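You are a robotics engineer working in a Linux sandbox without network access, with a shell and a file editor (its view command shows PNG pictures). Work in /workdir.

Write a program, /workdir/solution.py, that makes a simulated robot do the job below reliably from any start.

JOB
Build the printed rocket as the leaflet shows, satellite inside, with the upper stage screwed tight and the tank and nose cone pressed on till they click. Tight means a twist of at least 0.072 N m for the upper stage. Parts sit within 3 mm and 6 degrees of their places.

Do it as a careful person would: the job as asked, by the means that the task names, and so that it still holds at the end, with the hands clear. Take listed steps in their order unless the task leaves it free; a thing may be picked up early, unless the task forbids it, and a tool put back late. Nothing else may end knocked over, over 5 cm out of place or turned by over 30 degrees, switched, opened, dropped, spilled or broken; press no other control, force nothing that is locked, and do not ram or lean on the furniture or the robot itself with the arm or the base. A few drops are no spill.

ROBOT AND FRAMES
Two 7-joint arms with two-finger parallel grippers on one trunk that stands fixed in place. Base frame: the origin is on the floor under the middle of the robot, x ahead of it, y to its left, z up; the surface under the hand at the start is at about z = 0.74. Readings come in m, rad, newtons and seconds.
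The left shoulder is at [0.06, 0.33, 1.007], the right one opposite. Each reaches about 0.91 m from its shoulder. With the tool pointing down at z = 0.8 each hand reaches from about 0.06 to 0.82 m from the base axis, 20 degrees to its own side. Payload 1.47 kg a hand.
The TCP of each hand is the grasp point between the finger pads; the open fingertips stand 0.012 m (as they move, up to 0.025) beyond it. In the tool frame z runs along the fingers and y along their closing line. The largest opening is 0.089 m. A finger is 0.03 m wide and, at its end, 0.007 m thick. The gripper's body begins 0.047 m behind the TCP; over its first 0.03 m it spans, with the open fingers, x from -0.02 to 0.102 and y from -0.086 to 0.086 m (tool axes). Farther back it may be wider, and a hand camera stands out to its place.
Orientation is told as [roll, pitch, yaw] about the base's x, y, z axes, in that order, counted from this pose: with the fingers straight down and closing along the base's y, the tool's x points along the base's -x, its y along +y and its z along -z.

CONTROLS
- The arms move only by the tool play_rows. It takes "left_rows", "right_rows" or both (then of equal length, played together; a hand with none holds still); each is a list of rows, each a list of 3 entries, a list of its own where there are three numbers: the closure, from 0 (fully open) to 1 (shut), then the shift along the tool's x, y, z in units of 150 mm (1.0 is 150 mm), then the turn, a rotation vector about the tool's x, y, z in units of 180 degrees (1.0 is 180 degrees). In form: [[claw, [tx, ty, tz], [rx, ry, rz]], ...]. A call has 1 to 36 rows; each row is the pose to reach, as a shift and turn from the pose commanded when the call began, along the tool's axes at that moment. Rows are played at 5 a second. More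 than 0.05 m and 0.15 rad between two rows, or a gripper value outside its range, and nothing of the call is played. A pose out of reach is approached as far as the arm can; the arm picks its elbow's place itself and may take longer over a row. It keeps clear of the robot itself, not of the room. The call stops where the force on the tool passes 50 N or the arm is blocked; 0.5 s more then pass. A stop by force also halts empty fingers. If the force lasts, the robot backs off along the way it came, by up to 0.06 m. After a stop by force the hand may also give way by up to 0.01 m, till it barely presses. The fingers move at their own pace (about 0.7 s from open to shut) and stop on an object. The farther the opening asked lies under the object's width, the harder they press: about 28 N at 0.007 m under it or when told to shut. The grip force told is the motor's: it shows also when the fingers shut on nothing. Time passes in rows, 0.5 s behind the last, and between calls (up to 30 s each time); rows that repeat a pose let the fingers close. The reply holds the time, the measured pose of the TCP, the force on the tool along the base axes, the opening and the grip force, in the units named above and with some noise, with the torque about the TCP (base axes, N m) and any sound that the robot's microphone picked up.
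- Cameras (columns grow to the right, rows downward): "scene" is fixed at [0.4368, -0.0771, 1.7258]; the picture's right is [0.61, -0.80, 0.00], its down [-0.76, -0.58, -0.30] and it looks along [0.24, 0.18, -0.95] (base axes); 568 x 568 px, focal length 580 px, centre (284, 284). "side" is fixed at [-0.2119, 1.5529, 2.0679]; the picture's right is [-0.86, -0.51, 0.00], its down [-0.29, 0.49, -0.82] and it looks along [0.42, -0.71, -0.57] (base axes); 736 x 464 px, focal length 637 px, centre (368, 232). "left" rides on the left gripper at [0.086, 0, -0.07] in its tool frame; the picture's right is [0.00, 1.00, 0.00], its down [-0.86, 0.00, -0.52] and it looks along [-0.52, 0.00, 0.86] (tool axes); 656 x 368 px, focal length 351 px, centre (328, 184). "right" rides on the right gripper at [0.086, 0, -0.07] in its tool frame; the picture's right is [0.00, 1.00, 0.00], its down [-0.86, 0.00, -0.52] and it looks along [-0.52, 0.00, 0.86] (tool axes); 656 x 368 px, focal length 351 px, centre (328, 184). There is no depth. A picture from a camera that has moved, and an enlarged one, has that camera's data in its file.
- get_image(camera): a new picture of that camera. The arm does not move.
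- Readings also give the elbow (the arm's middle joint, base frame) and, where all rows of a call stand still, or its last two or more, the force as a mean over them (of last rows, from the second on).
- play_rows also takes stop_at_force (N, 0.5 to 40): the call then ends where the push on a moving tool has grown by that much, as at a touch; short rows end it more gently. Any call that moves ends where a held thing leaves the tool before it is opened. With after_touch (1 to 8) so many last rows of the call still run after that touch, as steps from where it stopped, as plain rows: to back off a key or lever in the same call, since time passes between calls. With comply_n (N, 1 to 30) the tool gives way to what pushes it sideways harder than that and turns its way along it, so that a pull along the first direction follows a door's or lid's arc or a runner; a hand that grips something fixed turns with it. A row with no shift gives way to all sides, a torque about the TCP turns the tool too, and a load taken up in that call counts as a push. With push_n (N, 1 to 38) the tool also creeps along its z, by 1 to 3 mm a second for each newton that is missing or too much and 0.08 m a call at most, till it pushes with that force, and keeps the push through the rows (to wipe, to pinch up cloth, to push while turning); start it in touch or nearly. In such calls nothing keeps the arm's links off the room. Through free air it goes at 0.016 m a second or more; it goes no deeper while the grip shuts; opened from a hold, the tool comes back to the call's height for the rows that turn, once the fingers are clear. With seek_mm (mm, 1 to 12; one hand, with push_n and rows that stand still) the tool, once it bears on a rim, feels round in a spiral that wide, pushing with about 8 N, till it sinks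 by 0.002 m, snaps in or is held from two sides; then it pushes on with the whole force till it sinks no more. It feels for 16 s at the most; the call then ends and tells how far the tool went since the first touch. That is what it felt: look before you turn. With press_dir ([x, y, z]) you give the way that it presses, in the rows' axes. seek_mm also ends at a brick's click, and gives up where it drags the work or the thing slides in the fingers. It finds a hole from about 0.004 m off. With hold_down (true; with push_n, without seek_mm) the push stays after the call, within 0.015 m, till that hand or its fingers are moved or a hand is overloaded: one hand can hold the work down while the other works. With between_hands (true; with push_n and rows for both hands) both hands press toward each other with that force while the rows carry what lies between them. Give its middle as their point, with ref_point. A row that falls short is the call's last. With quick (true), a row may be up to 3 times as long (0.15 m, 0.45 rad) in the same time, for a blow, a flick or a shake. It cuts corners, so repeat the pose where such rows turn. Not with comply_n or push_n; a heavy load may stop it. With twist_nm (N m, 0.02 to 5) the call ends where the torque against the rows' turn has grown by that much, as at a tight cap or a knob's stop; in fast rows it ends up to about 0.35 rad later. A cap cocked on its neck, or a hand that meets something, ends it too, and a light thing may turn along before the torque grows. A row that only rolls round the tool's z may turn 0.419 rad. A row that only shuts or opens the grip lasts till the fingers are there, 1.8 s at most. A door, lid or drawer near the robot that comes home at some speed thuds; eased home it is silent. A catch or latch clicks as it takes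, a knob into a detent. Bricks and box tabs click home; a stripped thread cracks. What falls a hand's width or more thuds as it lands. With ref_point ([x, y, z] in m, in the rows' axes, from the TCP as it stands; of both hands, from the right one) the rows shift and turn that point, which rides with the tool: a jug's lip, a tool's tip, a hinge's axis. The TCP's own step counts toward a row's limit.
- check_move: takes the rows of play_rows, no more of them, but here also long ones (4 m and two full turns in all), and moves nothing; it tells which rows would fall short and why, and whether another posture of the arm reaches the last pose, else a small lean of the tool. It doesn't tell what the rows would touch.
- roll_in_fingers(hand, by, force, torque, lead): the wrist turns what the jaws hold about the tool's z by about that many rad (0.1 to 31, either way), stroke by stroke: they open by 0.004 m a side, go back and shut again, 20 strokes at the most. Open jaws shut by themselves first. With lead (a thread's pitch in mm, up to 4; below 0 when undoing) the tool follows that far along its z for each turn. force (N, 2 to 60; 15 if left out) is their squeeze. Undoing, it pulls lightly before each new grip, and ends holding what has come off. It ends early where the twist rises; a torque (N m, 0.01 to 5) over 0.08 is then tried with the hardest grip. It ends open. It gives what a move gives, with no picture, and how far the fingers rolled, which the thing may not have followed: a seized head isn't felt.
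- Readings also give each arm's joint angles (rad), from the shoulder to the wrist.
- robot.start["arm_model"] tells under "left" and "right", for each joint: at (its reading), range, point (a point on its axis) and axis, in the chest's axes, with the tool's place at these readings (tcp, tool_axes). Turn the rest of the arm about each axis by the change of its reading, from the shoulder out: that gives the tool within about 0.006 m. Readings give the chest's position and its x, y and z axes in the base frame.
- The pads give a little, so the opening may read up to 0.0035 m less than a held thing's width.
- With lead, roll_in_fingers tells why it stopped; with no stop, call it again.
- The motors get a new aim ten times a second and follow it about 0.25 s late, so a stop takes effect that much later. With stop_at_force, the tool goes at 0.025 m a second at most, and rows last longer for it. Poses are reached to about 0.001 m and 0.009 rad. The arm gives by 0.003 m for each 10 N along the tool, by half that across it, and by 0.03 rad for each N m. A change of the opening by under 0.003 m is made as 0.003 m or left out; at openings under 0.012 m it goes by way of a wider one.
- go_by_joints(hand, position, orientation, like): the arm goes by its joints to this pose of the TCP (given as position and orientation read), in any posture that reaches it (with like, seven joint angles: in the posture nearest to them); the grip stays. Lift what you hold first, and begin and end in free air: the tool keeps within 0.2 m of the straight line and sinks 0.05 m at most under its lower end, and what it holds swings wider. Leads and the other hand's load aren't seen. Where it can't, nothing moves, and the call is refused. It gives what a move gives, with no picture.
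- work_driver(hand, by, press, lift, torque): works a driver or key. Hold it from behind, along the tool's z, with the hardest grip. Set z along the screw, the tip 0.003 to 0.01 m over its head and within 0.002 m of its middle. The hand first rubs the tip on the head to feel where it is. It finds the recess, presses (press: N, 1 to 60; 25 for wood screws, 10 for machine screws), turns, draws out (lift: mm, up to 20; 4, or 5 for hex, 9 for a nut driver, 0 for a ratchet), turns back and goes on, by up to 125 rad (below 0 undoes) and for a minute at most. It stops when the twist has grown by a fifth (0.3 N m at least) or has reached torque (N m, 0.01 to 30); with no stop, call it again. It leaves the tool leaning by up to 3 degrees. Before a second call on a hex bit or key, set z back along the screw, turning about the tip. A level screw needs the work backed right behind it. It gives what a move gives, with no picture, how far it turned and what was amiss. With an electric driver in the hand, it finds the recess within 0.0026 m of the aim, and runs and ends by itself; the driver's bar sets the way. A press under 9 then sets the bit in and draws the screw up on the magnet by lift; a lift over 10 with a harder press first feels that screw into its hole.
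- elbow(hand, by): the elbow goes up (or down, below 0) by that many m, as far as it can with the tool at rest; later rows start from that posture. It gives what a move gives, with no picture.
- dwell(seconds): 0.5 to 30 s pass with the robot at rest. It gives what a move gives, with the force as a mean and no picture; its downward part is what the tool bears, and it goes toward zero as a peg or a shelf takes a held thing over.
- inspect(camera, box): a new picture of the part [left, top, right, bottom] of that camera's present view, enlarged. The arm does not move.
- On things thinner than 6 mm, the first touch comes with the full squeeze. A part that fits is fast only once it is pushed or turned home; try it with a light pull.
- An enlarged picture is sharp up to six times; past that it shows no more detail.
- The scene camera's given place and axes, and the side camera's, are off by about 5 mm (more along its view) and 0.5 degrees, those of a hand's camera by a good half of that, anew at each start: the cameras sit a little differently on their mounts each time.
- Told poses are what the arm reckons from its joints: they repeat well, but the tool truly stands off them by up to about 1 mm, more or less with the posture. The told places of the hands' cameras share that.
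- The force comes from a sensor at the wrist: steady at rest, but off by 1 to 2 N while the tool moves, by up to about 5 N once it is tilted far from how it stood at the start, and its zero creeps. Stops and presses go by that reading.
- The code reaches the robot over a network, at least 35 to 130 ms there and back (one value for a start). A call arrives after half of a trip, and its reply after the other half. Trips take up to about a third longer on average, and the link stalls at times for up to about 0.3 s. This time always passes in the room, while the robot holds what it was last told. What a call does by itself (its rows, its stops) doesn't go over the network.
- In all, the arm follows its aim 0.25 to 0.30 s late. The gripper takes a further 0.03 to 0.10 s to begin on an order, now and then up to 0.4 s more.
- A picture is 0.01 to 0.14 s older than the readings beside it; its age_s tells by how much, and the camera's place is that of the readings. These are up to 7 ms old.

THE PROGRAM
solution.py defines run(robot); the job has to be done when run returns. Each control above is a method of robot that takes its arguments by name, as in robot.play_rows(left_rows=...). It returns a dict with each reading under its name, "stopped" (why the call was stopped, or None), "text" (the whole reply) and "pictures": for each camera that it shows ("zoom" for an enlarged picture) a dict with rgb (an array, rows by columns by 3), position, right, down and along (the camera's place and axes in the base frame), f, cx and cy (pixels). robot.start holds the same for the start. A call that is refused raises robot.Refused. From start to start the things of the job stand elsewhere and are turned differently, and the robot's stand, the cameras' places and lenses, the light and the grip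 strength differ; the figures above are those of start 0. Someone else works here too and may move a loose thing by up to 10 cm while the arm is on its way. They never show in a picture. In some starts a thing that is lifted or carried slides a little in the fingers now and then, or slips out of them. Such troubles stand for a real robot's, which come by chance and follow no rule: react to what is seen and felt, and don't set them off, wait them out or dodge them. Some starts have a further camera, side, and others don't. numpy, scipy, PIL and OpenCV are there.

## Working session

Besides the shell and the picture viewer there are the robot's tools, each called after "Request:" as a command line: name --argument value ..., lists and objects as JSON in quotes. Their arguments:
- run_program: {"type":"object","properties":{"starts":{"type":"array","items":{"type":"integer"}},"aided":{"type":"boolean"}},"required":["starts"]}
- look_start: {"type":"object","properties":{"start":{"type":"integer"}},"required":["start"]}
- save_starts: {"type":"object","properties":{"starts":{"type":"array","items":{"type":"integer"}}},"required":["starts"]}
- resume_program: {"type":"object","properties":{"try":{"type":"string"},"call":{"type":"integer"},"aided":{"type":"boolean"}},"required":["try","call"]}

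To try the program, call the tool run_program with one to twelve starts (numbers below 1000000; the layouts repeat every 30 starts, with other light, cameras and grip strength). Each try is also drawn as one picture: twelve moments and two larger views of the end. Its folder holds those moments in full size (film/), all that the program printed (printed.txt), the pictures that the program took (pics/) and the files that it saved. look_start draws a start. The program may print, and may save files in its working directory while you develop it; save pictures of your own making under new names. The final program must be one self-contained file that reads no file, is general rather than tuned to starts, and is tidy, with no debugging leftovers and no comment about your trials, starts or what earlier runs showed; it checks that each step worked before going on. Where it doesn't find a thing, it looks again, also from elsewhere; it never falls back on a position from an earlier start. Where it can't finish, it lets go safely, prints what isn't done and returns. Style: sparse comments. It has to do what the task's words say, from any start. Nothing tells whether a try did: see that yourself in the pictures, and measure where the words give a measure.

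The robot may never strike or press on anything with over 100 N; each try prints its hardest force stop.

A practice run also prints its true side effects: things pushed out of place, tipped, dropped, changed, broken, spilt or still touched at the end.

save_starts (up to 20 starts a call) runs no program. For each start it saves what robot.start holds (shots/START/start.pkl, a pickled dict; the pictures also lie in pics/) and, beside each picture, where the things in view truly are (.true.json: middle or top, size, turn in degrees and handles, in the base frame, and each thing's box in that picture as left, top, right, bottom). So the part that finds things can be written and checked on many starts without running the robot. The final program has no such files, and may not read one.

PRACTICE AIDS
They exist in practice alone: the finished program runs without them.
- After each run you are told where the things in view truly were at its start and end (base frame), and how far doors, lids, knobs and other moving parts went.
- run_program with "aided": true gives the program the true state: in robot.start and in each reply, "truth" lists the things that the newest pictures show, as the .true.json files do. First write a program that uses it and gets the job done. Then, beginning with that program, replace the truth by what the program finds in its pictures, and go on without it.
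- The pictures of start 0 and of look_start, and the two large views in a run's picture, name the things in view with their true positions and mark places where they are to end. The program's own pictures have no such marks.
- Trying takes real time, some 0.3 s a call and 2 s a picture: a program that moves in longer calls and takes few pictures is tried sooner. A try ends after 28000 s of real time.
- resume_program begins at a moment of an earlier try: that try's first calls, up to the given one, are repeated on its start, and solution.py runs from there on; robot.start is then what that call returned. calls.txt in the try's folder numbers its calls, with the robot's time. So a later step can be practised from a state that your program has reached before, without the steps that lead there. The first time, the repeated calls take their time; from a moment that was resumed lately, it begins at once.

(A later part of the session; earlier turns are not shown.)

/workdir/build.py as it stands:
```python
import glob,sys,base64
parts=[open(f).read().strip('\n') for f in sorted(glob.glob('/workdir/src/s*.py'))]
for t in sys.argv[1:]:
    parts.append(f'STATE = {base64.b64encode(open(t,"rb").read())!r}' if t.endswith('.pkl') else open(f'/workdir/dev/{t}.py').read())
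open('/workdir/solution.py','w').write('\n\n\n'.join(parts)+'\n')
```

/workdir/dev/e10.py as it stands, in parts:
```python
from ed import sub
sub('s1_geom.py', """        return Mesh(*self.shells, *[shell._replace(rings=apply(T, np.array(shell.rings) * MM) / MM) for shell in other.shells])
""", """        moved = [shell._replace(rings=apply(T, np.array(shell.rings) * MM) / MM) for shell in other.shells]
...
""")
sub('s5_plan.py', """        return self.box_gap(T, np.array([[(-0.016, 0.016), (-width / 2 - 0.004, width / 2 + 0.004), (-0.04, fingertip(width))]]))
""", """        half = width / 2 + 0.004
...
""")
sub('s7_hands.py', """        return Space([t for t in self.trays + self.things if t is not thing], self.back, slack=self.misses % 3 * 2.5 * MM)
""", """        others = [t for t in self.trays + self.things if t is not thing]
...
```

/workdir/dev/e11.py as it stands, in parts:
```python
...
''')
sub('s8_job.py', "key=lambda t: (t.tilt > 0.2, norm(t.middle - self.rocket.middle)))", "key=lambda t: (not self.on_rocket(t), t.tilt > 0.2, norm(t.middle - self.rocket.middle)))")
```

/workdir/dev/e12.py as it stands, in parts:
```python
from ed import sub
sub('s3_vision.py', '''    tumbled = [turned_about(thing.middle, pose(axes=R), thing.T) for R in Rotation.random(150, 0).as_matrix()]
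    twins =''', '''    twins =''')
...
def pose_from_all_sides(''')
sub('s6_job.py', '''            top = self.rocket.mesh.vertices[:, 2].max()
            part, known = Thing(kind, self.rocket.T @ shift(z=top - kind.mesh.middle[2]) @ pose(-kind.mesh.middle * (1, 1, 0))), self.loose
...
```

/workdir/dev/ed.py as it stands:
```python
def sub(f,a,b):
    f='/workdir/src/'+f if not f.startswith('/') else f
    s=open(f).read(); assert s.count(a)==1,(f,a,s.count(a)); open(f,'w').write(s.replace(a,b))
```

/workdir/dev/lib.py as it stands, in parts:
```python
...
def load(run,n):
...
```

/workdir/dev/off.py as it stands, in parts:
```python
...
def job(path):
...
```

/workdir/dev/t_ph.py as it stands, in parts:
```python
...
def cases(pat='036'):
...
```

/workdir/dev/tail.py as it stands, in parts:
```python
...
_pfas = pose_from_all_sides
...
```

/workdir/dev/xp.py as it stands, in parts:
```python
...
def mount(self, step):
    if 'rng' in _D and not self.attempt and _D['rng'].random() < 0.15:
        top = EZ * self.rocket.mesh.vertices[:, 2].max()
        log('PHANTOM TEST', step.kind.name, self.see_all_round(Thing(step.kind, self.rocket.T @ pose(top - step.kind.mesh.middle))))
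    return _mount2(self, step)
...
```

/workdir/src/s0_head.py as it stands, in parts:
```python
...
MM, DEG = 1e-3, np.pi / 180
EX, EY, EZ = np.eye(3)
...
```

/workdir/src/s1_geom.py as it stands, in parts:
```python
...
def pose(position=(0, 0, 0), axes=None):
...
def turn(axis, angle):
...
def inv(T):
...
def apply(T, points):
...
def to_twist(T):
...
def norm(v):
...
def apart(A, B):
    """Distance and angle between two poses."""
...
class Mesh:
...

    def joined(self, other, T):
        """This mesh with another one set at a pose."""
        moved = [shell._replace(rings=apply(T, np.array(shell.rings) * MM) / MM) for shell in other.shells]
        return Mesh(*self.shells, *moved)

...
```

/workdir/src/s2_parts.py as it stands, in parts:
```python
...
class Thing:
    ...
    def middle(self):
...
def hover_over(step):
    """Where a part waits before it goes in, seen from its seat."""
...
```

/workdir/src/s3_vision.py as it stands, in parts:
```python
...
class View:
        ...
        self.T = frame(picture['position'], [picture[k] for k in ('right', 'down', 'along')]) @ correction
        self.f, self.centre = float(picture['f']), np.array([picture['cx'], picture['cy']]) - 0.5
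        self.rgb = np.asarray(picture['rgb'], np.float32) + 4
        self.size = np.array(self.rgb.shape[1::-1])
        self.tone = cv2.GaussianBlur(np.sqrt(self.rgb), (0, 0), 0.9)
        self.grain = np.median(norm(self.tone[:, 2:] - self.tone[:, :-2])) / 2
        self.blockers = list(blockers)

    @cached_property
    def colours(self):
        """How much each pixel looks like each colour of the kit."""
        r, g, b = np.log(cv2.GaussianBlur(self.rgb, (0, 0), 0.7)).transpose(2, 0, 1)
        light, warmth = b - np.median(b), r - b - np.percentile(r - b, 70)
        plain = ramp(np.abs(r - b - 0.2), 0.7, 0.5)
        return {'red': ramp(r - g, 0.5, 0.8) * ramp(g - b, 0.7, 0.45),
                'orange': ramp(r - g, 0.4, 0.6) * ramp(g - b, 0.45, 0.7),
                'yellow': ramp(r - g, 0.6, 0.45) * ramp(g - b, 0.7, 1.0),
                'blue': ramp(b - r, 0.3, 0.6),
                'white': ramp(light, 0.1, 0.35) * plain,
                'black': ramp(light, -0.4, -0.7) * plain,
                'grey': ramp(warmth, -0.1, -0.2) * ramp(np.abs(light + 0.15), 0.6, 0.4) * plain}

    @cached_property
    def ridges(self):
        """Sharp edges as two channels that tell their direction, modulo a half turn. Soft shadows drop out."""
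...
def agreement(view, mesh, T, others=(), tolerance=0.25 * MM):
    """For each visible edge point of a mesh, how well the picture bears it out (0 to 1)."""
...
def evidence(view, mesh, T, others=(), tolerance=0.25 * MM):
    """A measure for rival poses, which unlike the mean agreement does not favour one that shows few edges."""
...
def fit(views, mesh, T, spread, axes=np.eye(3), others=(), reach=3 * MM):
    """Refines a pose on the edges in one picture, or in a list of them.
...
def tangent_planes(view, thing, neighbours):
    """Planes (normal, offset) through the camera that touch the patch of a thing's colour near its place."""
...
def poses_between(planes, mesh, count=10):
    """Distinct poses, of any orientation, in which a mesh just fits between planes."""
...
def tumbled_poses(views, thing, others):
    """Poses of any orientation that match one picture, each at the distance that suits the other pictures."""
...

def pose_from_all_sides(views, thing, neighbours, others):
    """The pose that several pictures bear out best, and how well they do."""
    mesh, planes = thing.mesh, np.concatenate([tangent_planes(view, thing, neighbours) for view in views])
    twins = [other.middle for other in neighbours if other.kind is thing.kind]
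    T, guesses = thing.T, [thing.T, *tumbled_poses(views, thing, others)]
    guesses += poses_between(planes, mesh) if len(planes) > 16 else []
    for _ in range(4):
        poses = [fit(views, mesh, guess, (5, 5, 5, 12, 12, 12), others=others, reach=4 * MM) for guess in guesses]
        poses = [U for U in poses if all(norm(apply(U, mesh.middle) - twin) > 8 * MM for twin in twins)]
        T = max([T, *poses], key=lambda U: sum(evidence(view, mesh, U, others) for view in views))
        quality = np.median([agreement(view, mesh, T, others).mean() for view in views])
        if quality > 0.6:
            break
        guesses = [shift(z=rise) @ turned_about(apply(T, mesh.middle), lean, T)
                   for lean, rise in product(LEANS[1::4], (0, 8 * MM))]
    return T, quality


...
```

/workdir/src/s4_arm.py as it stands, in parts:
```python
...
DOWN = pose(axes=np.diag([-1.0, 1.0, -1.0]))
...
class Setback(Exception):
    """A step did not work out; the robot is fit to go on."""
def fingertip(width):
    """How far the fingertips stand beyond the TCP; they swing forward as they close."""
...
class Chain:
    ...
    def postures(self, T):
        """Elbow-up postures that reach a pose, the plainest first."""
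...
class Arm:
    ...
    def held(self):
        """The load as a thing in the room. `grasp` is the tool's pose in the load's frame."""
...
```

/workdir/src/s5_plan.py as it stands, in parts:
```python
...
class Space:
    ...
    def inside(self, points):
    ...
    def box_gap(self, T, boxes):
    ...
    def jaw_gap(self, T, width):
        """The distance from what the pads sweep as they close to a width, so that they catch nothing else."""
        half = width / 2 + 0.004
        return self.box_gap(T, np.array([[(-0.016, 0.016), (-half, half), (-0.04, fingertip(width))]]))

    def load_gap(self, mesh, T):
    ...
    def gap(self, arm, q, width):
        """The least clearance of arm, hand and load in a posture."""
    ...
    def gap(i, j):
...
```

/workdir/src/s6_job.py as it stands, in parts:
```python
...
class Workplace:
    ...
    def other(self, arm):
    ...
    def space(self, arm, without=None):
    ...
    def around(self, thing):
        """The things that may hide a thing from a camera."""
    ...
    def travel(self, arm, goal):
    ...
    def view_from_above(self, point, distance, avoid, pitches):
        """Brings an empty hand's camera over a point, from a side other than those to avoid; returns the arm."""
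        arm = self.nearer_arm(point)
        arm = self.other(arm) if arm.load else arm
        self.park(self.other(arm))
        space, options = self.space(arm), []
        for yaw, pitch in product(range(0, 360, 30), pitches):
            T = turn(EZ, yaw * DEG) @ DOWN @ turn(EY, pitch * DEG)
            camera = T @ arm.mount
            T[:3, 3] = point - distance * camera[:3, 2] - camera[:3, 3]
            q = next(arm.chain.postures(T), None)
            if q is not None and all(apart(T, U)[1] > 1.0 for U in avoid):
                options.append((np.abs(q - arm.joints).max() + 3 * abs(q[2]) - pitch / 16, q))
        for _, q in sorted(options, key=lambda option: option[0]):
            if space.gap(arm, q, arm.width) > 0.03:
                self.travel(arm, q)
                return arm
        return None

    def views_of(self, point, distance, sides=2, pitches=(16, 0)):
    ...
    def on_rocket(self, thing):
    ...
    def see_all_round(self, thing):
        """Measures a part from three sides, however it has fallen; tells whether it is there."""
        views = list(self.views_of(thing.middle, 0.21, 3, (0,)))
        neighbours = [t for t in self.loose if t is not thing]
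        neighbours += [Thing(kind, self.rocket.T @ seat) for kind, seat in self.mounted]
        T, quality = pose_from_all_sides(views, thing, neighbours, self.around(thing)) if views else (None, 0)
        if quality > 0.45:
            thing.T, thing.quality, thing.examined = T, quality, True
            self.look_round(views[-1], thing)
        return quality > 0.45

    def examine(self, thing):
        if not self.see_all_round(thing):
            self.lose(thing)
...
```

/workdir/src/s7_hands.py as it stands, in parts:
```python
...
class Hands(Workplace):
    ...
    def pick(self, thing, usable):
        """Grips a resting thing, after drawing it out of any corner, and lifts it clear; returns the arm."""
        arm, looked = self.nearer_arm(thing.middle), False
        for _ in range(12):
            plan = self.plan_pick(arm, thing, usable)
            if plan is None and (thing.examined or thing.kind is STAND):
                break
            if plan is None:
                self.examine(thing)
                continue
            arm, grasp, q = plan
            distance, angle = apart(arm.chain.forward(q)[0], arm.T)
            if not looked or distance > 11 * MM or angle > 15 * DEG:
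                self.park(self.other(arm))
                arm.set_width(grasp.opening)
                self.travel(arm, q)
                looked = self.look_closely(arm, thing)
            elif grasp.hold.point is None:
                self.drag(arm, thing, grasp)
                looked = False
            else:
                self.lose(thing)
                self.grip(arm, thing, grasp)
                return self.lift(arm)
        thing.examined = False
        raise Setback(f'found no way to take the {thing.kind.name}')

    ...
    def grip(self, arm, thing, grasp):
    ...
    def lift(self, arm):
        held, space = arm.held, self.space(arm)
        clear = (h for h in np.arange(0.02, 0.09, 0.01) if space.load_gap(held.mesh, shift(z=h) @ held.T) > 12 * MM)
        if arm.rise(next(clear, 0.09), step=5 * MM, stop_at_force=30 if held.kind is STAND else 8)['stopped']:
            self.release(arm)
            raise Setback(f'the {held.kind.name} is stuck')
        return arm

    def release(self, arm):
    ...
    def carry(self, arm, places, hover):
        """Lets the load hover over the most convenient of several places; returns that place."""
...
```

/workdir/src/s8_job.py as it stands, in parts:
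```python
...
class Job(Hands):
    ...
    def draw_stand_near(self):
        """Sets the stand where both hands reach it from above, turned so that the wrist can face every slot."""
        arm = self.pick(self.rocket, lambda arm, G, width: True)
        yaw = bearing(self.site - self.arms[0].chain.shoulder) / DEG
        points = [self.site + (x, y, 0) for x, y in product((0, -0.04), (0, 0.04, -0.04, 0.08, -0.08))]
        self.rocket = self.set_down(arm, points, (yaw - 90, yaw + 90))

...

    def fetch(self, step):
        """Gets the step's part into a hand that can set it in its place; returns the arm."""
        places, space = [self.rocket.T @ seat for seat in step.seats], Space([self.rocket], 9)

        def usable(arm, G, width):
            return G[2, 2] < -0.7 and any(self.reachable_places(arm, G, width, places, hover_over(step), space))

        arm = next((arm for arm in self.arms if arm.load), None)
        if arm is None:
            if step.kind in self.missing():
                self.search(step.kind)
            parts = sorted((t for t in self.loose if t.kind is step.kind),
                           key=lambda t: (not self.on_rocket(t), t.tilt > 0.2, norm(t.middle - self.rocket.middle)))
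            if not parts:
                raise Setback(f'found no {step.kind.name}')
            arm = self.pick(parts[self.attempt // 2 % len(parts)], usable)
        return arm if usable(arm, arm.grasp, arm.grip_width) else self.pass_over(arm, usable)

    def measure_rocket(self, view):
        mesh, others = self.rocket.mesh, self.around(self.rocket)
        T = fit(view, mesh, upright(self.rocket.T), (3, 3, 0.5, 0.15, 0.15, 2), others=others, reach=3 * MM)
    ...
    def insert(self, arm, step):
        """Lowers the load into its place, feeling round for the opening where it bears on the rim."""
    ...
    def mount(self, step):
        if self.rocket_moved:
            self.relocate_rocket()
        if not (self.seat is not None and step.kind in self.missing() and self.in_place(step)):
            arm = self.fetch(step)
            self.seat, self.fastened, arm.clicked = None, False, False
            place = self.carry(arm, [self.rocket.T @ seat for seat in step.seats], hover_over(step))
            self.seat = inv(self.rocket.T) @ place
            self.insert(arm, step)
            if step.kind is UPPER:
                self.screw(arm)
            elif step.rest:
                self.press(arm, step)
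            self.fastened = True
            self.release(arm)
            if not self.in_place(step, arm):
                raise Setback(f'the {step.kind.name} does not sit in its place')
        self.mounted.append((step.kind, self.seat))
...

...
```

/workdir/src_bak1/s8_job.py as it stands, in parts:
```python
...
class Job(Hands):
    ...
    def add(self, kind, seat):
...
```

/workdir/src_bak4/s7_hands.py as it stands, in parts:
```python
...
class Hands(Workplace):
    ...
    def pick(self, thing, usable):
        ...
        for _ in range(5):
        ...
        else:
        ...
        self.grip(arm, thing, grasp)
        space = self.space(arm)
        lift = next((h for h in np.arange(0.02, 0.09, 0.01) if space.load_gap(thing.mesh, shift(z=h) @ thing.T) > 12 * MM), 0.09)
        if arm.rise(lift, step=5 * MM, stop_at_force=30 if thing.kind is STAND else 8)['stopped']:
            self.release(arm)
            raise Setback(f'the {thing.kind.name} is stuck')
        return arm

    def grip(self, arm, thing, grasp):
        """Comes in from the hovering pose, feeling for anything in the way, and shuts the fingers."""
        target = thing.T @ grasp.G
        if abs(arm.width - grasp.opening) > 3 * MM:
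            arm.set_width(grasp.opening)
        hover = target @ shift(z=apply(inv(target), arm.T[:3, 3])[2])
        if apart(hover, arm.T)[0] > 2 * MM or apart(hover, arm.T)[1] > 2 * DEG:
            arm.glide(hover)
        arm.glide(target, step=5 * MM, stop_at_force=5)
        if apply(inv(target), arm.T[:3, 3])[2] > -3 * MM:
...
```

```bash
cd /workdir/runs && for d in 035_*; do echo "$d: $(grep -v '^$' $d/printed.txt | tr '\n' ' ' | cut -c1-400)"; done; ls 035_start41 | head -20; cat 035_start41/calls.txt | head -5
```

```text
035_start30: The rocket is built. 
035_start31: The rocket is built. 
035_start32: The rocket is built. 
035_start33: The rocket is built. 
035_start34: Setback: the stand is no longer where it was. The rocket is built. 
035_start35: The rocket is built. 
035_start36: Setback: the stand is no longer where it was. Setback: the fin slipped out of the fingers. Setback: the booster slipped out of the fingers. Setback: the collar slipped out of the fingers. Setback: found no collar. Setback: found no collar. Setback: found no collar. Setback: found no collar. Setback: found no collar. Setback: found no collar. Setback: found no collar. Setback: found no collar. Setb
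035_start37: Setback: the stand is no longer where it was. The rocket is built. 
035_start38: The rocket is built. 
035_start39: Setback: cannot reach a place for the booster. Setback: the booster has to be taken anew. The rocket is built. 
035_start40: Setback: the stand is no longer where it was. The rocket is built. 
035_start41: Setback: the collar slipped out of the fingers. Setback: the collar slipped out of the fingers. The rocket is built. 
calls.txt
film
film.png
pics
printed.txt
solution.py
1 5.5 s go_by_joints
2 11.0 s go_by_joints
3 11.0 s get_image
4 13.6 s inspect
5 21.4 s inspect
```

```bash
cd /workdir && ./tr.sh 027_start19 163 173 | cut -c1-260; for s in 36 41; do echo == $s; awk '{print $1,$2,$4}' runs/035_start$s/calls.txt | tr '\n' ';' | sed 's/play_rows/p/g; s/go_by_joints/J/g; s/get_image/I/g; s/inspect/Z/g' | cut -c1-10 ; done; cat tr.sh; grep -h "grip collar" -A4 runs/02[67]_*/trace.txt | grep -o 'w[0-9.]* F' | awk 'NR%3==2' | tr '\n' ' '
```

```text
 163 331.7 l go_b [ 330. 550.2 1020. ][ -0.1 -0.2 -68.9] w31.7 F[ 0.3 -0.1 -0.3] 
 164 332.5 r play [ 330.2 -545.8 1018. ][ 0.3 1.1 69.5] w59.6 F[0. 0.1 0.2] 
 165 337.6 r go_b [ 690.7 -160.3 807.1][ -0.2 0. -29.8] w59.6 F[-0.1 0. 0. ] 
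[166] refind collar 0.67 moved [-0.21 -1.74 0.82] 0.8 [ 690.9 -162.4 743.8][ 0. 0.1 -0.7]
[166] refind nose cone 0.79 moved [-0.3 -0.89 -0.12] 12.1 [ 622.3 -186. 772.3][ 66.9 111. -3. ]
[166] grip collar [ 690.9 -162.4 743.8][ 0. 0.1 -0.7] G [ 0. 0. 23.8][180. 0. 150.] 60
 167 339.6 r play [ 691.5 -163.5 806.8][ -0.2 0. -30.6] w59.6 F[ 0. 0. -0.1] 
 168 341.9 r play {saf: 5} [ 690.9 -162.1 768. ][ 0.3 0. -30.6] w59.6 F[-0.3 -0.3 0. ] 
 169 342.9 r play [ 690.6 -162.1 767.7][ 0.2 0. -30.6] w45.5 F[-0.3 -0.1 -0.1] 
 170 344.6 r play {saf: 8} [ 690.5 -162. 787.8][ 0.2 0. -30.6] w45.5 F[-0.1 -0.4 -0.2] 
 171 346.5 r play [ 690.6 -162. 877.5][ 0.2 0. -30.6] w45.5 F[-0.2 0. 0.1] 
 172 347.9 r go_b [604.6 -67.4 912. ][ 1.4 0.3 -34.3] w40.3 F[-3.9 6.9 3.8] stopped the held thing left the tool; the commanded pose is now the measured ['heard: thud']
 173 352.5 r go_b [ 331.7 -546.2 1020. ][ 0.3 1.4 69.1] w40.3 F[ 4.9 8.6 -0.9] 
== 36
1 5.8 J;2 
== 41
1 5.5 J;2 
#!/bin/bash
# tr.sh RUN FROM TO : compact trace between call numbers
awk -v a=$2 -v b=$3 '{n=$1; gsub(/[][]/,"",n); if (n ~ /^[0-9]+$/) {c=n+0} if (c>=a && c<=b && n ~ /^[0-9]+$/) print}' /workdir/runs/$1/trace.txt | sed "s/ q\[[^]]*\]//; s/'stop_at_force'/saf/; s/  */ /g; s/stopped in row/STOP/; s/(left hand): //; s/(right hand): //; s/the force on the tool changed.*//" | cut -c1-${4:-190}
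w59.6 F w60.0 F w45.6 F w45.5 F w59.5 F w52.8 F w45.2 F w45.2 F w59.6 F w59.7 F w44.9 F w45.9 F w45.6 F w60.0 F w46.5 F w45.5 F w59.8 F w59.6 F w45.5 F w45.6 F w45.2 F w59.6 F w46.0 F w45.9 F 
```

```bash
cd /workdir/dev && python3 - <<'E'
from ed import sub
# penetration test
sub('s1_geom.py','''    def joined(self, other, T):''','''    @cached_property
    def hulls(self):
        return [ConvexHull(np.concatenate(shell.rings) * MM).equations for shell in self.shells]

    def encloses(self, points, depth):
        """Which points lie that deep inside."""
        return np.any([(points @ hull[:, :3].T + hull[:, 3]).max(axis=1) < -depth for hull in self.hulls], axis=0)

    def joined(self, other, T):''')
sub('s3_vision.py','''def pose_from_all_sides(views, thing, neighbours, others):
    """The pose that several pictures bear out best, and how well they do."""
    mesh, planes = thing.mesh, np.concatenate([tangent_planes(view, thing, neighbours) for view in views])
    twins = [other.middle for other in neighbours if other.kind is thing.kind]
    T, guesses = thing.T, [thing.T, *tumbled_poses(views, thing, others)]
    guesses += poses_between(planes, mesh) if len(planes) > 16 else []
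    for _ in range(4):
        poses = [fit(views, mesh, guess, (5, 5, 5, 12, 12, 12), others=others, reach=4 * MM) for guess in guesses]
        poses = [U for U in poses if all(norm(apply(U, mesh.middle) - twin) > 8 * MM for twin in twins)]
        T = max([T, *poses], key=lambda U: sum(evidence(view, mesh, U, others) for view in views))
        quality = np.median([agreement(view, mesh, T, others).mean() for view in views])
        if quality > 0.6:
            break
''','''def pose_from_all_sides(views, thing, neighbours, others, possible):
    """The possible pose that several pictures bear out best, and how well they do."""
    mesh, planes = thing.mesh, np.concatenate([tangent_planes(view, thing, neighbours) for view in views])
    T, poses, guesses = thing.T, [], [thing.T, *tumbled_poses(views, thing, others)]
    guesses += poses_between(planes, mesh) if len(planes) > 16 else []
    for _ in range(4):
        fitted = [fit(views, mesh, guess, (5, 5, 5, 12, 12, 12), others=others, reach=4 * MM) for guess in guesses]
        poses += filter(possible, fitted)
        T = max(poses, key=lambda U: sum(evidence(view, mesh, U, others) for view in views), default=T)
        quality = np.median([agreement(view, mesh, T, others).mean() for view in views]) * bool(poses)
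        if quality > 0.6:
            break
''')
sub('s6_job.py','''        neighbours = [t for t in self.loose if t is not thing]
        neighbours += [Thing(kind, self.rocket.T @ seat) for kind, seat in self.mounted]
        T, quality = pose_from_all_sides(views, thing, neighbours, self.around(thing)) if views else (None, 0)
''','''        neighbours = [t for t in self.loose if t is not thing]
        neighbours += [Thing(kind, self.rocket.T @ seat) for kind, seat in self.mounted]

        def possible(T):
            twins = [t for t in neighbours if t.kind is thing.kind]
            buried = self.rocket.mesh.encloses(apply(inv(self.rocket.T) @ T, thing.mesh.points), 2 * MM)
            return buried.mean() < 0.1 and all(norm(apply(T, thing.mesh.middle) - t.middle) > 14 * MM for t in twins)

        T, quality = pose_from_all_sides(views, thing, neighbours, self.around(thing), possible) if views else (None, 0)
''')
sub('s5_plan.py','''        half = width / 2 + 0.004
        return self.box_gap(T, np.array([[(-0.016, 0.016), (-half, half), (-0.04, fingertip(width))]]))
''','''        sweeps = np.array([(-3, 4), (-4, 3)]) * MM + [[width / 2], [-width / 2]]
        return self.box_gap(T, np.array([[(-0.016, 0.016), sweep, (-0.04, fingertip(width))] for sweep in sweeps]))
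''')
sub('s7_hands.py','''        """Grips a resting thing, after drawing it out of any corner, and lifts it clear; returns the arm."""''','''        """Grips a resting thing, after drawing it out of any corner; returns the arm."""''')
sub('s7_hands.py','''                self.grip(arm, thing, grasp)
                return self.lift(arm)
''','''                self.grip(arm, thing, grasp)
                return arm
''')
sub('s7_hands.py','''            raise Setback(f'the {held.kind.name} is stuck')
        return arm
''','''            raise Setback(f'the {held.kind.name} is stuck')
''')
sub('s8_job.py','''        arm = self.pick(self.rocket, lambda arm, G, width: True)
''','''        arm = self.pick(self.rocket, lambda arm, G, width: True)
        self.lift(arm)
''')
sub('s8_job.py','''            arm = self.pick(parts[self.attempt // 2 % len(parts)], usable)
''','''            arm = self.pick(parts[self.attempt // 2 % len(parts)], usable)
            if self.seat_under(arm.held, step) is not None:
                return arm
            self.lift(arm)
''')
sub('s8_job.py','''    def fetch(self, step):''','''    def seat_under(self, part, step):
        """The seat in which a part rests already, or None."""
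        for seat in step.seats:
            error = np.abs(to_twist(inv(self.rocket.T @ seat) @ part.T))
            if (error[:3] < np.array([3, 3, step.rest + 3]) * MM).all() and norm(error[3:]) < 7 * DEG:
                return seat
        return None

    def fetch(self, step):''')
sub('s8_job.py','''            self.seat, self.fastened, arm.clicked = None, False, False
            place = self.carry(arm, [self.rocket.T @ seat for seat in step.seats], hover_over(step))
            self.seat = inv(self.rocket.T) @ place
            self.insert(arm, step)
''','''            self.seat, self.fastened, arm.clicked = self.seat_under(arm.held, step), False, False
            if self.seat is None:
                place = self.carry(arm, [self.rocket.T @ seat for seat in step.seats], hover_over(step))
                self.seat = inv(self.rocket.T) @ place
                self.insert(arm, step)
''')
sub('/workdir/dev/tail.py','''def pose_from_all_sides(views, thing, neighbours, others):
    T, q = _pfas(views, thing, neighbours, others)''','''def pose_from_all_sides(views, thing, neighbours, others, possible):
    T, q = _pfas(views, thing, neighbours, others, possible)''')
E
cat > t_ph2.py <<'E'
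from t_ph import *
import sys
part=int(sys.argv[1]); seen=set(); k=0
for run,ids,kind,q,T,f,ph in cases():
    j=job(f); th=Thing(kind,T)
    if norm((th.middle-j.rocket.middle)[:2])>.09: continue
    key=(run,kind.name,round(th.tilt/DEG/15))
    if key in seen or q<.4: continue
    seen.add(key); k+=1
    if k%2!=part: continue
    try: views=[load(run,n) for n in ids]
    except Exception: continue
    top=EZ*j.rocket.mesh.vertices[:,2].max()
    t=Thing(kind,j.rocket.T@pose(top-kind.mesh.middle)) if th.middle[2]>.775 else th
    j.loose=[x for x in j.loose if not (x.kind is kind and j.on_rocket(x))]
    j.views_of=lambda *a,**k:iter(views); j.look_round=lambda *a:0
    t0=time.time(); r=j.see_all_round(t)
    print(run[4:],ids[0],kind.name[:5],'PH' if ph else '  ',q,np.round((th.middle-j.rocket.T[:3,3])*1e3),round(th.tilt/DEG),'->',r,*((f'{t.quality:.2f}',np.round((t.middle-j.rocket.T[:3,3])*1e3),round(t.tilt/DEG)) if r else ()),f'{time.time()-t0:.0f}s',flush=True)
E
export OMP_NUM_THREADS=1 OPENBLAS_NUM_THREADS=1; (python3 t_ph2.py 0 > /tmp/a0.txt 2>&1 & python3 t_ph2.py 1 > /tmp/a1.txt 2>&1; wait); cat /tmp/a0.txt /tmp/a1.txt | sort
```

```text
start12 120 fin PH 0.58 [-0. 33. 57.] 83 -> False 9s
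start12 359 nose  PH 0.6 [  1.  -2. 174.] 4 -> False 29s
start15 335 colla PH 0.75 [  1.  -0. 128.] 180 -> False 27s
start15 529 upper    0.45 [ -3.   1. 129.] 148 -> False 42s
start15 609 upper    0.58 [ -1.   0. 126.] 178 -> False 43s
start15 76 fin    0.41 [ 1. 32. 57.] 79 -> False 10s
start15 86 fin    0.73 [-42.  31.  23.] 138 -> True 0.73 [-42.  31.  23.] 138 4s
start18 293 colla PH 0.7 [ -0.   0. 128.] 180 -> False 31s
start18 322 colla    0.65 [  8.  -8. 156.] 50 -> True 0.65 [  8.  -8. 156.] 50 20s
start18 404 upper    0.45 [ -1.  -3. 130.] 143 -> False 46s
start18 480 upper    0.72 [  1.   0. 126.] 179 -> False 55s
start2 293 upper    0.69 [  0.   0. 126.] 178 -> False 58s
start21 114 fin PH 0.47 [-5. 16. 60.] 97 -> False 16s
start21 295 colla    0.7 [ 12.  12. 154.] 52 -> True 0.70 [ 12.  12. 154.] 52 23s
start21 304 colla    0.71 [ 12.  12. 154.] 53 -> True 0.71 [ 12.  12. 154.] 53 21s
start21 430 satel    0.87 [  0.  -0. 181.] 1 -> False 45s
start25 108 fin PH 0.57 [ 0. 33. 56.] 86 -> False 14s
start25 84 fin PH 0.53 [-4. 30. 43.] 135 -> False 13s
start28 214 colla    0.67 [  2.  -2. 158.] 21 -> True 0.67 [  2.  -2. 158.] 21 21s
start3 289 upper    0.71 [  1.  -1. 172.] 0 -> True 0.71 [  1.  -1. 172.] 0 28s
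start5 409 satel    0.95 [  1.   1. 180.] 2 -> False 42s
start5 50 fin PH 0.46 [-3. -5. 52.] 85 -> False 10s
```

```bash
cd /workdir && grep -n -E 'booster' runs/036_start5/log.txt | cut -c1-200 | head -40; echo; grep -n -E 'booster' runs/036_start15/log.txt | cut -c1-200 | head -30
```

```text
6:[13 45s] will drop [np.str_('nose cone'), np.str_('satellite'), np.str_('upper stage'), np.str_('booster')]
25:[130 324s] DROP booster 4 [451.4  34.6 852.7][-0.2 -0.2 47.1]
40:[150 360s] EXAMINE booster 0.15 [146, 148, 150] [430.7 -13.4 891.3] [442.1 -27.4 928.4][132.2 160.6  11.3]
46:[169 428s] !! the booster is no longer where it was
59:[188 466s] EXAMINE booster 0.26 [184, 186, 188] [413.  -10.5 863.9] [426.7   1.3 901. ][-129.5  149.2  139.7]
65:[223 580s] !! the booster does not go in
66:[241 621s] !! the booster does not go in
67:[259 664s] !! the booster does not go in
68:[280 706s] seat booster True 0.62 [-0.45 -0.38  1.13] 0.9
69:[280 706s] MOUNTED booster -1.6 -> -1.6
70:[286 716s] EXAMINE booster 0.30 [282, 284, 286] [429.3  11.8 868.8] [415.9  -5.4 903.8][  46.   142.3 -151.5]
71:[286 716s] PHANTOM TEST booster False
72:[302 781s] seat booster True 0.67 [ 0.09  0.38 -0.02] 0.7
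73:[302 781s] MOUNTED booster 31.5 -1.1 -> -1.1

13:[22 79s] will drop [np.str_('booster'), np.str_('fin'), np.str_('upper stage'), np.str_('satellite')]
45:[206 495s] DROP booster 4 [419.9  29.3 854.5][-0.2  0.2 45. ]
51:[218 528s] EXAMINE booster 0.30 [214, 216, 218] [383.   -7.7 865.9] [396.1   1.4 904. ][-137.3  151.4  152.8]
52:[222 562s] !! the booster is no longer where it was
57:[233 592s] EXAMINE booster 0.25 [229, 231, 233] [382.3 -13.9 864.8] [394.7   1.2 901.2][-121.6  146.4  147. ]
58:[257 686s] !! the booster does not go in
59:[275 748s] !! the booster does not go in
60:[293 799s] !! the booster does not go in
61:[316 840s] seat booster True 0.68 [-0.06 -0.52 -0.61] 0.7
62:[316 840s] MOUNTED booster -1.1 -> -1.1
63:[331 874s] seat booster True 0.72 [ 0.09 -0.2  -0.55] 0.8
64:[331 874s] MOUNTED booster -1.1 -> -1.1
```

```bash
cd /workdir && ./tr.sh 036_start5 192 280 170 | grep -v -E '^\[.*\] (rocket)' | head -120
```

```text
 193 502.1 l go_b [ 329.6 450. 1029.6][ 0.1 -0.2 -68.7] w34.6 F[ 0.4 -0.4 -0.1] 
 194 504.4 r go_b [ 669.9 -223.5 943.9][149.6 15.7 0.4] w59.5 F[-0.2 0.1 -0.4] 
 196 509.1 r go_b [ 657. -230.6 944.3][91. 15.9 -0.8] w59.5 F[-0.4 0.1 -0.1] 
 198 516.8 r go_b [ 330.8 -450.1 1030.3][ 0.1 0.1 68.9] w59.5 F[-0.4 0.3 -0.2] 
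 199 519.3 l go_b [374.2 -0.7 937.8][-179.4 16. -0.8] w34.6 F[ 1. 0.1 -0.7] 
 201 527.5 l play [374.2 -0.3 938.4][-179.7 16.1 -0.4] w34.6 F[ 0.6 -0.4 -0.5] 
 202 533.1 l go_b [760.4 267.3 869.1][ 0.2 -0.1 -0.1] w34.6 F[ 0.1 -0.4 -0.2] 
[203] refind booster 0.65 moved [2.12 2.78 0.68] 0.3 [755.2 270.5 744.7][0. 0.1 0.1]
[203] grip booster [755.2 270.5 744.7][0. 0.1 0.1] G [ 7. 0. 75.][180. 0. 180.] 34
 204 535.4 l play [761.9 270.7 869.1][ 0.3 -0.1 0. ] w34.6 F[ 0.3 -0.6 0.1] 
 205 538.0 l play {saf: 5} [762.2 271. 819.6][0.1 0.3 0.1] w34.6 F[ 0.4 -0.5 -0.2] 
 206 539.1 l play [762.2 270.9 819.7][0.1 0.3 0.1] w19.8 F[ 0.3 -0.4 0.3] 
 207 540.5 l play {saf: 8} [762.3 270.2 839.7][0.1 0.3 0. ] w19.8 F[ 0.1 -0.6 -0.4] 
 208 543.2 l go_b [452. 36.2 923.1][ 0.2 -0.1 47.2] w19.8 F[ 0.6 -0.3 -0.3] 
[209] load booster 0.73 slid [-0.35 0.4 0.11] [ 0.36 -0.06 -0.44]
 210 548.0 l play {saf: 3} [450.3 32.3 918.1][ 0.3 0.4 47.1] w19.8 F[ 0.1 -0.2 0. ] 
[210] before [ 0.4 -0.3 44.4][-0.1 0.1 0.1]
 211 551.3 l play {saf: 3} [450.2 31.7 903.1][ 0.4 0.4 47.2] w19.8 F[ 0.1 -0.4 0.3] STOP 13 
[211] felt True [-0.1 -0.4 29.4][0. 0.1 0.2] F [ 0.1 -0.4 0.3]
[211] before [-0.1 -0.4 29.4][0. 0.1 0.2]
 212 553.5 l play {saf: 8} [450.3 31.6 902.4][ 0.2 0.6 47. ] w19.8 F[-0.4 -0.4 1.1] STOP 8 
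[212] felt True [-0.3 -0.8 28.7][-0.2 0.3 -0. ] F [-0.4 -0.4 1.1]
 213 555.3 l play {saf: 9} [449.7 31.3 923.5][ 0.2 0.6 47.1] w19.8 F[ 0.3 -0.3 0.2] 
[214] load booster 0.74 slid [-0.02 0.27 0.16] [ 0.06 -0.23 -0.21]
 215 560.5 l play {saf: 3} [449.5 32. 917.7][ 0.7 0.5 47.1] w19.8 F[ 0.2 -0.3 -0.1] 
[215] before [-0. 1.1 44.1][ 0.2 -0.1 0.3]
 216 563.7 l play {saf: 3} [450. 31.7 902.5][ 0.7 0.5 47.1] w19.8 F[ 0. -0.7 0.8] STOP 13 
[216] felt True [ 0.1 0.5 28.9][ 0.2 -0.1 0.3] F [ 0. -0.7 0.8]
[216] before [ 0.1 0.5 28.9][ 0.2 -0.1 0.3]
 217 565.8 l play {saf: 8} [450.4 31.4 902.3][ 0.5 0.6 47.1] w19.8 F[ 0.1 -0.5 1.3] STOP 7 
[217] felt True [ 0. -0.2 28.7][0.1 0. 0.3] F [ 0.1 -0.5 1.3]
 218 567.7 l play {saf: 9} [449.3 31.4 923.7][ 0.4 0.5 46.7] w19.8 F[ 0.3 -0.1 -0.2] 
[219] load booster 0.72 slid [-0.07 -0.04 0.09] [-0.08 -0.02 -0.11]
 220 572.7 l play {saf: 3} [449.1 31.6 917.6][ 0.5 0.5 46.7] w19.8 F[ 0. -0.3 -0.2] 
[220] before [-0.7 1. 43.8][ 0.2 -0.1 0. ]
 221 575.9 l play {saf: 3} [450.1 31.8 902.4][ 0.5 0.5 46.7] w19.8 F[0.7 0. 0.8] STOP 13 
[221] felt True [ 0.1 0.4 28.6][ 0.2 -0.1 0. ] F [0.7 0. 0.8]
[221] before [ 0.1 0.4 28.6][ 0.2 -0.1 0. ]
 222 577.7 l play {saf: 8} [449.6 32.1 902.4][ 0.3 0.5 46.8] w19.8 F[ 2.1 -0.5 0.6] STOP 6 
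[222] felt True [-0. 0.7 28.6][-0.1 -0.1 0.2] F [ 2.1 -0.5 0.6]
 223 579.6 l play {saf: 9} [448.7 31.2 923.8][ 0.4 0.5 46.7] w19.8 F[0.2 0. 0.1] 
 224 582.0 l play {saf: 9} [448.4 31.4 963.1][ 0.5 0.5 46.7] w19.8 F[ 0.1 -0.3 -0.3] 
 225 583.0 l play [454.7 36.2 963.3][ 0.5 0.5 46.7] w19.8 F[ 0. -0.3 -0.2] 
 226 584.2 l play [454.6 35.6 923.6][ 0.5 0.5 46.7] w19.8 F[ 0.1 -0.1 0. ] 
[227] load booster 0.70 slid [ 0.04 -0.06 0.1 ] [ 0.03 0.18 -0.02]
 228 589.0 l play {saf: 3} [449.3 32.3 917.7][ 0.5 0.5 46.6] w19.8 F[ 0.4 -0.2 0. ] 
[228] before [-0.4 0.5 43.6][ 0.1 0.1 -0.6]
 229 592.6 l play {saf: 3} [450.4 32.2 902.2][ 0.5 0.5 46.7] w19.8 F[ 0.3 -0.1 0.7] STOP 15 
[229] felt True [ 0.2 -0.4 28.1][ 0.1 0.1 -0.5] F [ 0.3 -0.1 0.7]
[229] before [ 0.2 -0.4 28.1][ 0.1 0.1 -0.5]
 230 594.4 l play {saf: 8} [450.1 32.3 902.3][ 0.5 0.4 46.8] w19.8 F[1.4 0.9 1. ] STOP 6 
[230] felt True [ 0.2 -0.2 28.2][ 0.1 0. -0.3] F [1.4 0.9 1. ]
 231 596.3 l play {saf: 9} [449. 32.5 923.9][ 0.4 0.3 46.8] w19.8 F[0.1 0. 0.1] 
[232] load booster 0.73 slid [-0.17 0.02 0.02] [-0.16 -0.15 0.01]
 233 601.5 l play {saf: 3} [448.8 32.4 917. ][ 0. 0.4 47.4] w19.8 F[-0.2 -0.2 0. ] 
[233] before [-0.4 0.2 43.2][-0.2 -0.2 0.2]
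 234 604.4 l play {saf: 3} [449.1 32.8 904.6][-0.1 0.4 47.4] w19.8 F[ 1.4 0.1 -0.5] STOP 11 
[234] felt True [ 0.1 0.1 30.8][-0.4 -0.2 0.2] F [ 1.4 0.1 -0.5]
[234] before [ 0.1 0.1 30.8][-0.4 -0.2 0.2]
 235 606.8 l play {saf: 8} [449.2 32.7 902.2][ 0. 0.4 47.3] w19.8 F[1.2 0.5 0.9] STOP 9 
[235] felt True [ 0.1 0.1 28.4][-0.2 -0.2 0.2] F [1.2 0.5 0.9]
 236 608.7 l play {saf: 9} [448.8 32.4 924.1][ 0. 0.4 47.3] w19.8 F[ 0. -0.4 -0.2] 
[237] load booster 0.71 slid [ 0.13 -0.11 0.35] [-0.04 -0.02 0.21]
 238 614.1 l play {saf: 3} [450.5 32.2 917.9][ 0.1 0.9 46.8] w19.8 F[ 0.1 -0.1 0.2] 
[238] before [-0.2 -0.7 44. ][-0.1 0.4 -0. ]
 239 617.4 l play {saf: 3} [450.3 32.3 902.3][ 0.1 0.9 46.8] w19.8 F[ 0.3 -0.6 0.7] STOP 13 
[239] felt True [-0.2 -0.5 28.4][-0.1 0.4 -0. ] F [ 0.3 -0.6 0.7]
[239] before [-0.2 -0.5 28.4][-0.1 0.4 -0. ]
 240 619.2 l play {saf: 8} [450.3 32.3 902.2][ 0.1 0.9 46.8] w19.8 F[-0.1 -0.4 0.9] STOP 6 
[240] felt True [-0.2 -0.5 28.3][-0.1 0.4 -0. ] F [-0.1 -0.4 0.9]
 241 621.1 l play {saf: 9} [450.3 32.1 923.8][ 0. 0.9 46.8] w19.8 F[-0.1 -0.2 0.1] 
 242 623.3 l play {saf: 9} [450. 32.7 963.7][ 0. 0.9 46.8] w19.8 F[-0.1 0.1 -0.2] 
 243 624.4 l go_b [454.2 37.6 943.8][ 0.2 0.5 46.8] w19.8 F[ 0. -0.3 0.2] 
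 244 625.4 l go_b [454. 36.7 924.5][ 0.2 0.4 46.8] w19.8 F[-0.1 -0.3 -0.2] 
[245] load booster 0.73 slid [-0.18 0.08 -0.01] [ 0. 0.21 -0.2 ]
 246 631.0 l play {saf: 3} [449.5 32.1 918.9][ 0.2 0.5 47.3] w19.8 F[ 0.1 -0.6 0.3] 
[246] before [-0.2 -0.1 44.4][0. 0.2 0.1]
 247 634.5 l play {saf: 3} [450.1 32.3 902.3][ 0.3 0.5 47.3] w19.8 F[ 0.4 -0.6 0.8] STOP 14 
[247] felt True [ 0.3 -0.3 27.8][0.1 0.2 0.1] F [ 0.4 -0.6 0.8]
[247] before [ 0.3 -0.3 27.8][0.1 0.2 0.1]
 248 636.3 l play {saf: 8} [450.1 32.3 902.3][ 0.3 0.5 47.3] w19.8 F[ 0.2 -0.2 0.8] STOP 6 
[248] felt True [ 0.3 -0.3 27.8][0.1 0.2 0.1] F [ 0.2 -0.2 0.8]
 249 638.2 l play {saf: 9} [449.2 31.7 924.6][ 0.2 0.5 47.3] w19.8 F[-0.2 -0.4 0. ] 
[250] load booster 0.70 slid [-0.17 0.01 0.13] [-0.09 -0.07 0.03]
 251 644.0 l play {saf: 3} [448.8 31.8 917.1][ 0.3 0.5 47.3] w19.8 F[ 0.3 -0.6 -0.2] 
[251] before [-0.9 0.5 42.9][0.2 0.1 0.2]
 252 646.8 l play {saf: 3} [449.2 32.7 905.8][ 0.1 0.2 47. ] w19.8 F[ 1.9 -0.4 -1. ] STOP 11 
[252] felt True [ 0.6 0.6 31.6][-0. -0.3 -0.1] F [ 1.9 -0.4 -1. ]
[252] before [ 0.6 0.6 31.6][-0. -0.3 -0.1]
 253 649.6 l play {saf: 8} [449.5 32.3 902.1][ 0.1 0.3 46.9] w19.8 F[0.8 0.6 0.8] STOP 10 
[253] felt True [ 0.3 0.1 27.9][-0.1 -0.1 -0.2] F [0.8 0.6 0.8]
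 254 651.4 l play {saf: 9} [448.6 32. 923.8][ 0.1 0.3 47. ] w19.8 F[ 0. -0.3 -0.1] 
[255] load booster 0.69 slid [-0.15 -0.06 0.19] [0.03 0.19 0.05]
 256 657.3 l play {saf: 3} [449. 32. 918.7][ 0.1 0.3 47. ] w19.8 F[ 0. -0.5 0. ] 
[256] before [-0.2 0.3 44.5][-0. 0. 0.2]
 257 660.7 l play {saf: 3} [449.3 32.7 902.4][ 0.1 0.3 47. ] w19.8 F[1.4 0.1 0.7] STOP 14 
[257] felt True [ 0.5 0.5 28.2][-0. 0. 0.2] F [1.4 0.1 0.7]
[257] before [ 0.5 0.5 28.2][-0. 0. 0.2]
 258 662.7 l play {saf: 8} [449.4 32.5 902.3][ 0.1 0.3 46.9] w19.8 F[0.6 0.2 0.9] STOP 7 
[258] felt True [ 0.5 0.3 28.1][-0.1 0. 0.1] F [0.6 0.2 0.9]
 259 664.5 l play {saf: 9} [449. 32. 924.1][ 0.1 0.3 47. ] w19.8 F[ 0. -0.2 0. ] 
 260 666.8 l play {saf: 9} [448.8 32.1 963.6][ 0.1 0.3 47. ] w19.8 F[ 0.4 -0.5 -0.1] 
 261 669.3 l go_b [425.8 208.9 836.1][ 0.2 0.3 59.4] w19.8 F[ 0. -0.5 0. ] 
 262 672.4 l play {saf: 3} [425.6 208.6 815.4][ 0.3 0.4 59.4] w19.8 F[-0.2 -0.4 0.5] STOP 12 
 263 673.5 l play [425.6 208.6 815.4][ 0.3 0.3 59.4] w31.7 F[0.1 0. 0.3] 
 264 674.6 l play [425.9 208.1 865. ][ 0.2 0.3 59.4] w31.7 F[ 0.2 -0.3 -0.2] 
 265 676.1 l play [426.1 208.1 865.5][ 0.2 0.3 59.4] w34.9 F[ 0.2 -0.3 0. ] 
 266 677.7 l go_b [461.4 48. 879.3][-0.1 8.4 48.5] w34.9 F[-0.2 -0.2 0.2] 
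[267] refind booster 0.69 moved [ 3.27 6.53 -3.86] 1.5 [454.1 44.2 750.9][ 0. 0. 49.9]
 268 679.5 l play [462.3 48.4 879. ][-0.1 8.4 48.6] w34.9 F[-0.4 0. -0.3] 
 269 681.4 l play [469.6 63.8 873.7][49.7 15.6 0. ] w34.9 F[-0.7 0.2 -0.2] 
[270] refind booster 0.57 moved [-0.72 -0.31 -0.8 ] 0.7 [453.5 43.7 750.1][-0.1 0.2 49.3]
[270] grip booster [453.5 43.7 750.1][-0.1 0.2 49.3] G [10.6 0. 74.5][180. 164. 180.] 34
 271 685.3 l play {saf: 5} [460. 51.8 824. ][49.1 16.2 0.2] w34.9 F[-0.7 0.2 0.1] 
 272 686.6 l play [460.4 51.7 824. ][49.1 16.2 0.2] w19.8 F[-1. 0.2 -0.2] 
 273 690.8 l play {saf: 8} [460.8 52.4 914.5][49.1 16.2 0.2] w19.8 F[-0.7 0.1 -0.4] 
 274 691.8 l play [455.9 39.9 922.3][47.5 16.2 0. ] w19.8 F[-0.6 -0.3 -0.5] 
[275] load booster 0.69 slid [ 0.52 0.19 -1.11] [ 0.19 -0.09 1.42]
 276 696.4 l play {saf: 3} [451.7 36. 915.3][47.5 16.1 1.8] w19.8 F[-0.6 0.1 -0.3] 
[276] before [ 0.2 0.2 43.5][-0.1 -0.1 0. ]
```

```bash
cd /workdir && sed -n 25,64p runs/036_start5/log.txt | cut -c1-150;  ./tr.sh 036_start5 131 170 170 | grep -v -E ' (go_b|play) ' | head -40; grep -n "booster 0" runs/036_start5/trace.txt | grep -v -e refind -e load | cut -c1-150
```

```text
[130 324s] DROP booster 4 [451.4  34.6 852.7][-0.2 -0.2 47.1]
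[131 325s]     play_rows  ['heard: thud']
[131 325s] !! dropped on purpose
[133 330s] detect 1.8s tra0.88 tra0.86
[134 330s] detect 6.3s nos0.62 sat0.82 upp0.66 col0.70
[135 330s] detect 1.5s boo0.78
[136 330s] detect 1.2s
[137 330s] detect 0.1s
[138 330s] detect 0.1s
[139 330s] detect 0.1s
[140 330s] detect 4.2s
[141 330s] detect 0.1s
[142 330s] detect 2.7s
[143 330s] detect 0.1s
[144 330s] detect 0.1s
[150 360s] EXAMINE booster 0.15 [146, 148, 150] [430.7 -13.4 891.3] [442.1 -27.4 928.4][132.2 160.6  11.3]
[152 381s] detect 5.5s
[154 389s] detect 0.1s
[157 395s] detect 2.6s
[159 400s] detect 4.2s
[162 411s] detect 5.9s boo0.65
[169 428s] !! the booster is no longer where it was
[171 434s] detect 1.7s tra0.89 tra0.86
[172 434s] detect 7.1s nos0.63 sat0.82 upp0.66 col0.71
[173 434s] detect 1.5s boo0.79
[174 434s] detect 0.8s
[175 434s] detect 0.1s
[176 434s] detect 0.2s
[177 434s] detect 0.2s
[178 434s] detect 4.1s
[179 434s] detect 0.2s
[180 434s] detect 2.6s
[181 434s] detect 0.1s
[182 434s] detect 0.1s
[188 466s] EXAMINE booster 0.26 [184, 186, 188] [413.  -10.5 863.9] [426.7   1.3 901. ][-129.5  149.2  139.7]
[190 493s] detect 3.5s
[192 499s] detect 0.1s
[195 504s] detect 2.2s
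[197 509s] detect 4.2s
[200 519s] detect 6.7s boo0.66
[166] refind booster 0.60 moved [ 0.41 1.5 -4.97] 0.4 [451. 38.9 750.7][ 0. -0. 48.3]
[169] refind booster 0.53 moved [-0.35 -0.71 -0.06] 0.2 [450.7 38. 750.7][-0.1 0.1 48.4]
19:      booster 0.78 [753.6 177.  784.6] [758.5 177.1 743.6][ 0.2 -0.2  0. ]
20:      booster 0.78 [753.6 266.3 784.9] [758.6 266.5 743.9][ 0.2 -0.2  0.1]
183:      booster 0.78 [748.3 267.7 785. ] [753.2 267.9 744.1][ 0.2 -0.2  0.1]
208:      booster 0.65 [447.4  33.7 796.7] [450.5  37.2 755.7][ 0.   0.2 47.9]
226:      booster 0.79 [748.3 267.7 785. ] [753.2 267.9 744. ][ 0.2 -0.2  0.1]
251:      booster 0.66 [447.8  34.  795.8] [450.9  37.5 754.8][ 0.   0.2 48.4]
```

```bash
cd /workdir/dev && python3 - <<'E'
from ed import sub
sub('s6_job.py','''        space, options = self.space(arm), []
        for yaw, pitch in product(range(0, 360, 30), pitches):
            T = turn(EZ, yaw * DEG) @ DOWN @ turn(EY, pitch * DEG)
            camera = T @ arm.mount
            T[:3, 3] = point - distance * camera[:3, 2] - camera[:3, 3]
            q = next(arm.chain.postures(T), None)
            if q is not None and all(apart(T, U)[1] > 1.0 for U in avoid):
                options.append((np.abs(q - arm.joints).max() + 3 * abs(q[2]) - pitch / 16, q))
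        for _, q in sorted(options, key=lambda option: option[0]):
            if space.gap(arm, q, arm.width) > 0.03:
                self.travel(arm, q)
                return arm
        return None
''','''        space = self.space(arm)
        for farther in (0, 0.04, 0.08, 0.12):
            options = []
            for yaw, pitch in product(range(0, 360, 30), pitches):
                T = turn(EZ, yaw * DEG) @ DOWN @ turn(EY, pitch * DEG)
                camera = T @ arm.mount
                T[:3, 3] = point - (distance + farther) * camera[:3, 2] - camera[:3, 3]
                q = next(arm.chain.postures(T), None)
                if q is not None and all(apart(T, U)[1] > 1.0 for U in avoid):
                    options.append((np.abs(q - arm.joints).max() + 3 * abs(q[2]) - pitch / 16, q))
            for _, q in sorted(options, key=lambda option: option[0]):
                if space.gap(arm, q, arm.width) > 0.03:
                    self.travel(arm, q)
                    return arm
        return None
''')
sub('/workdir/dev/xp.py',"rng'].random() < 0.15","rng'].random() < 0.0")
E
cd .. && python3 build.py tail xp && ls -d runs/036*
```

```text
runs/036_start12
runs/036_start15
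runs/036_start18
runs/036_start2
runs/036_start21
runs/036_start25
runs/036_start28
runs/036_start3
runs/036_start5
runs/036_start9
```

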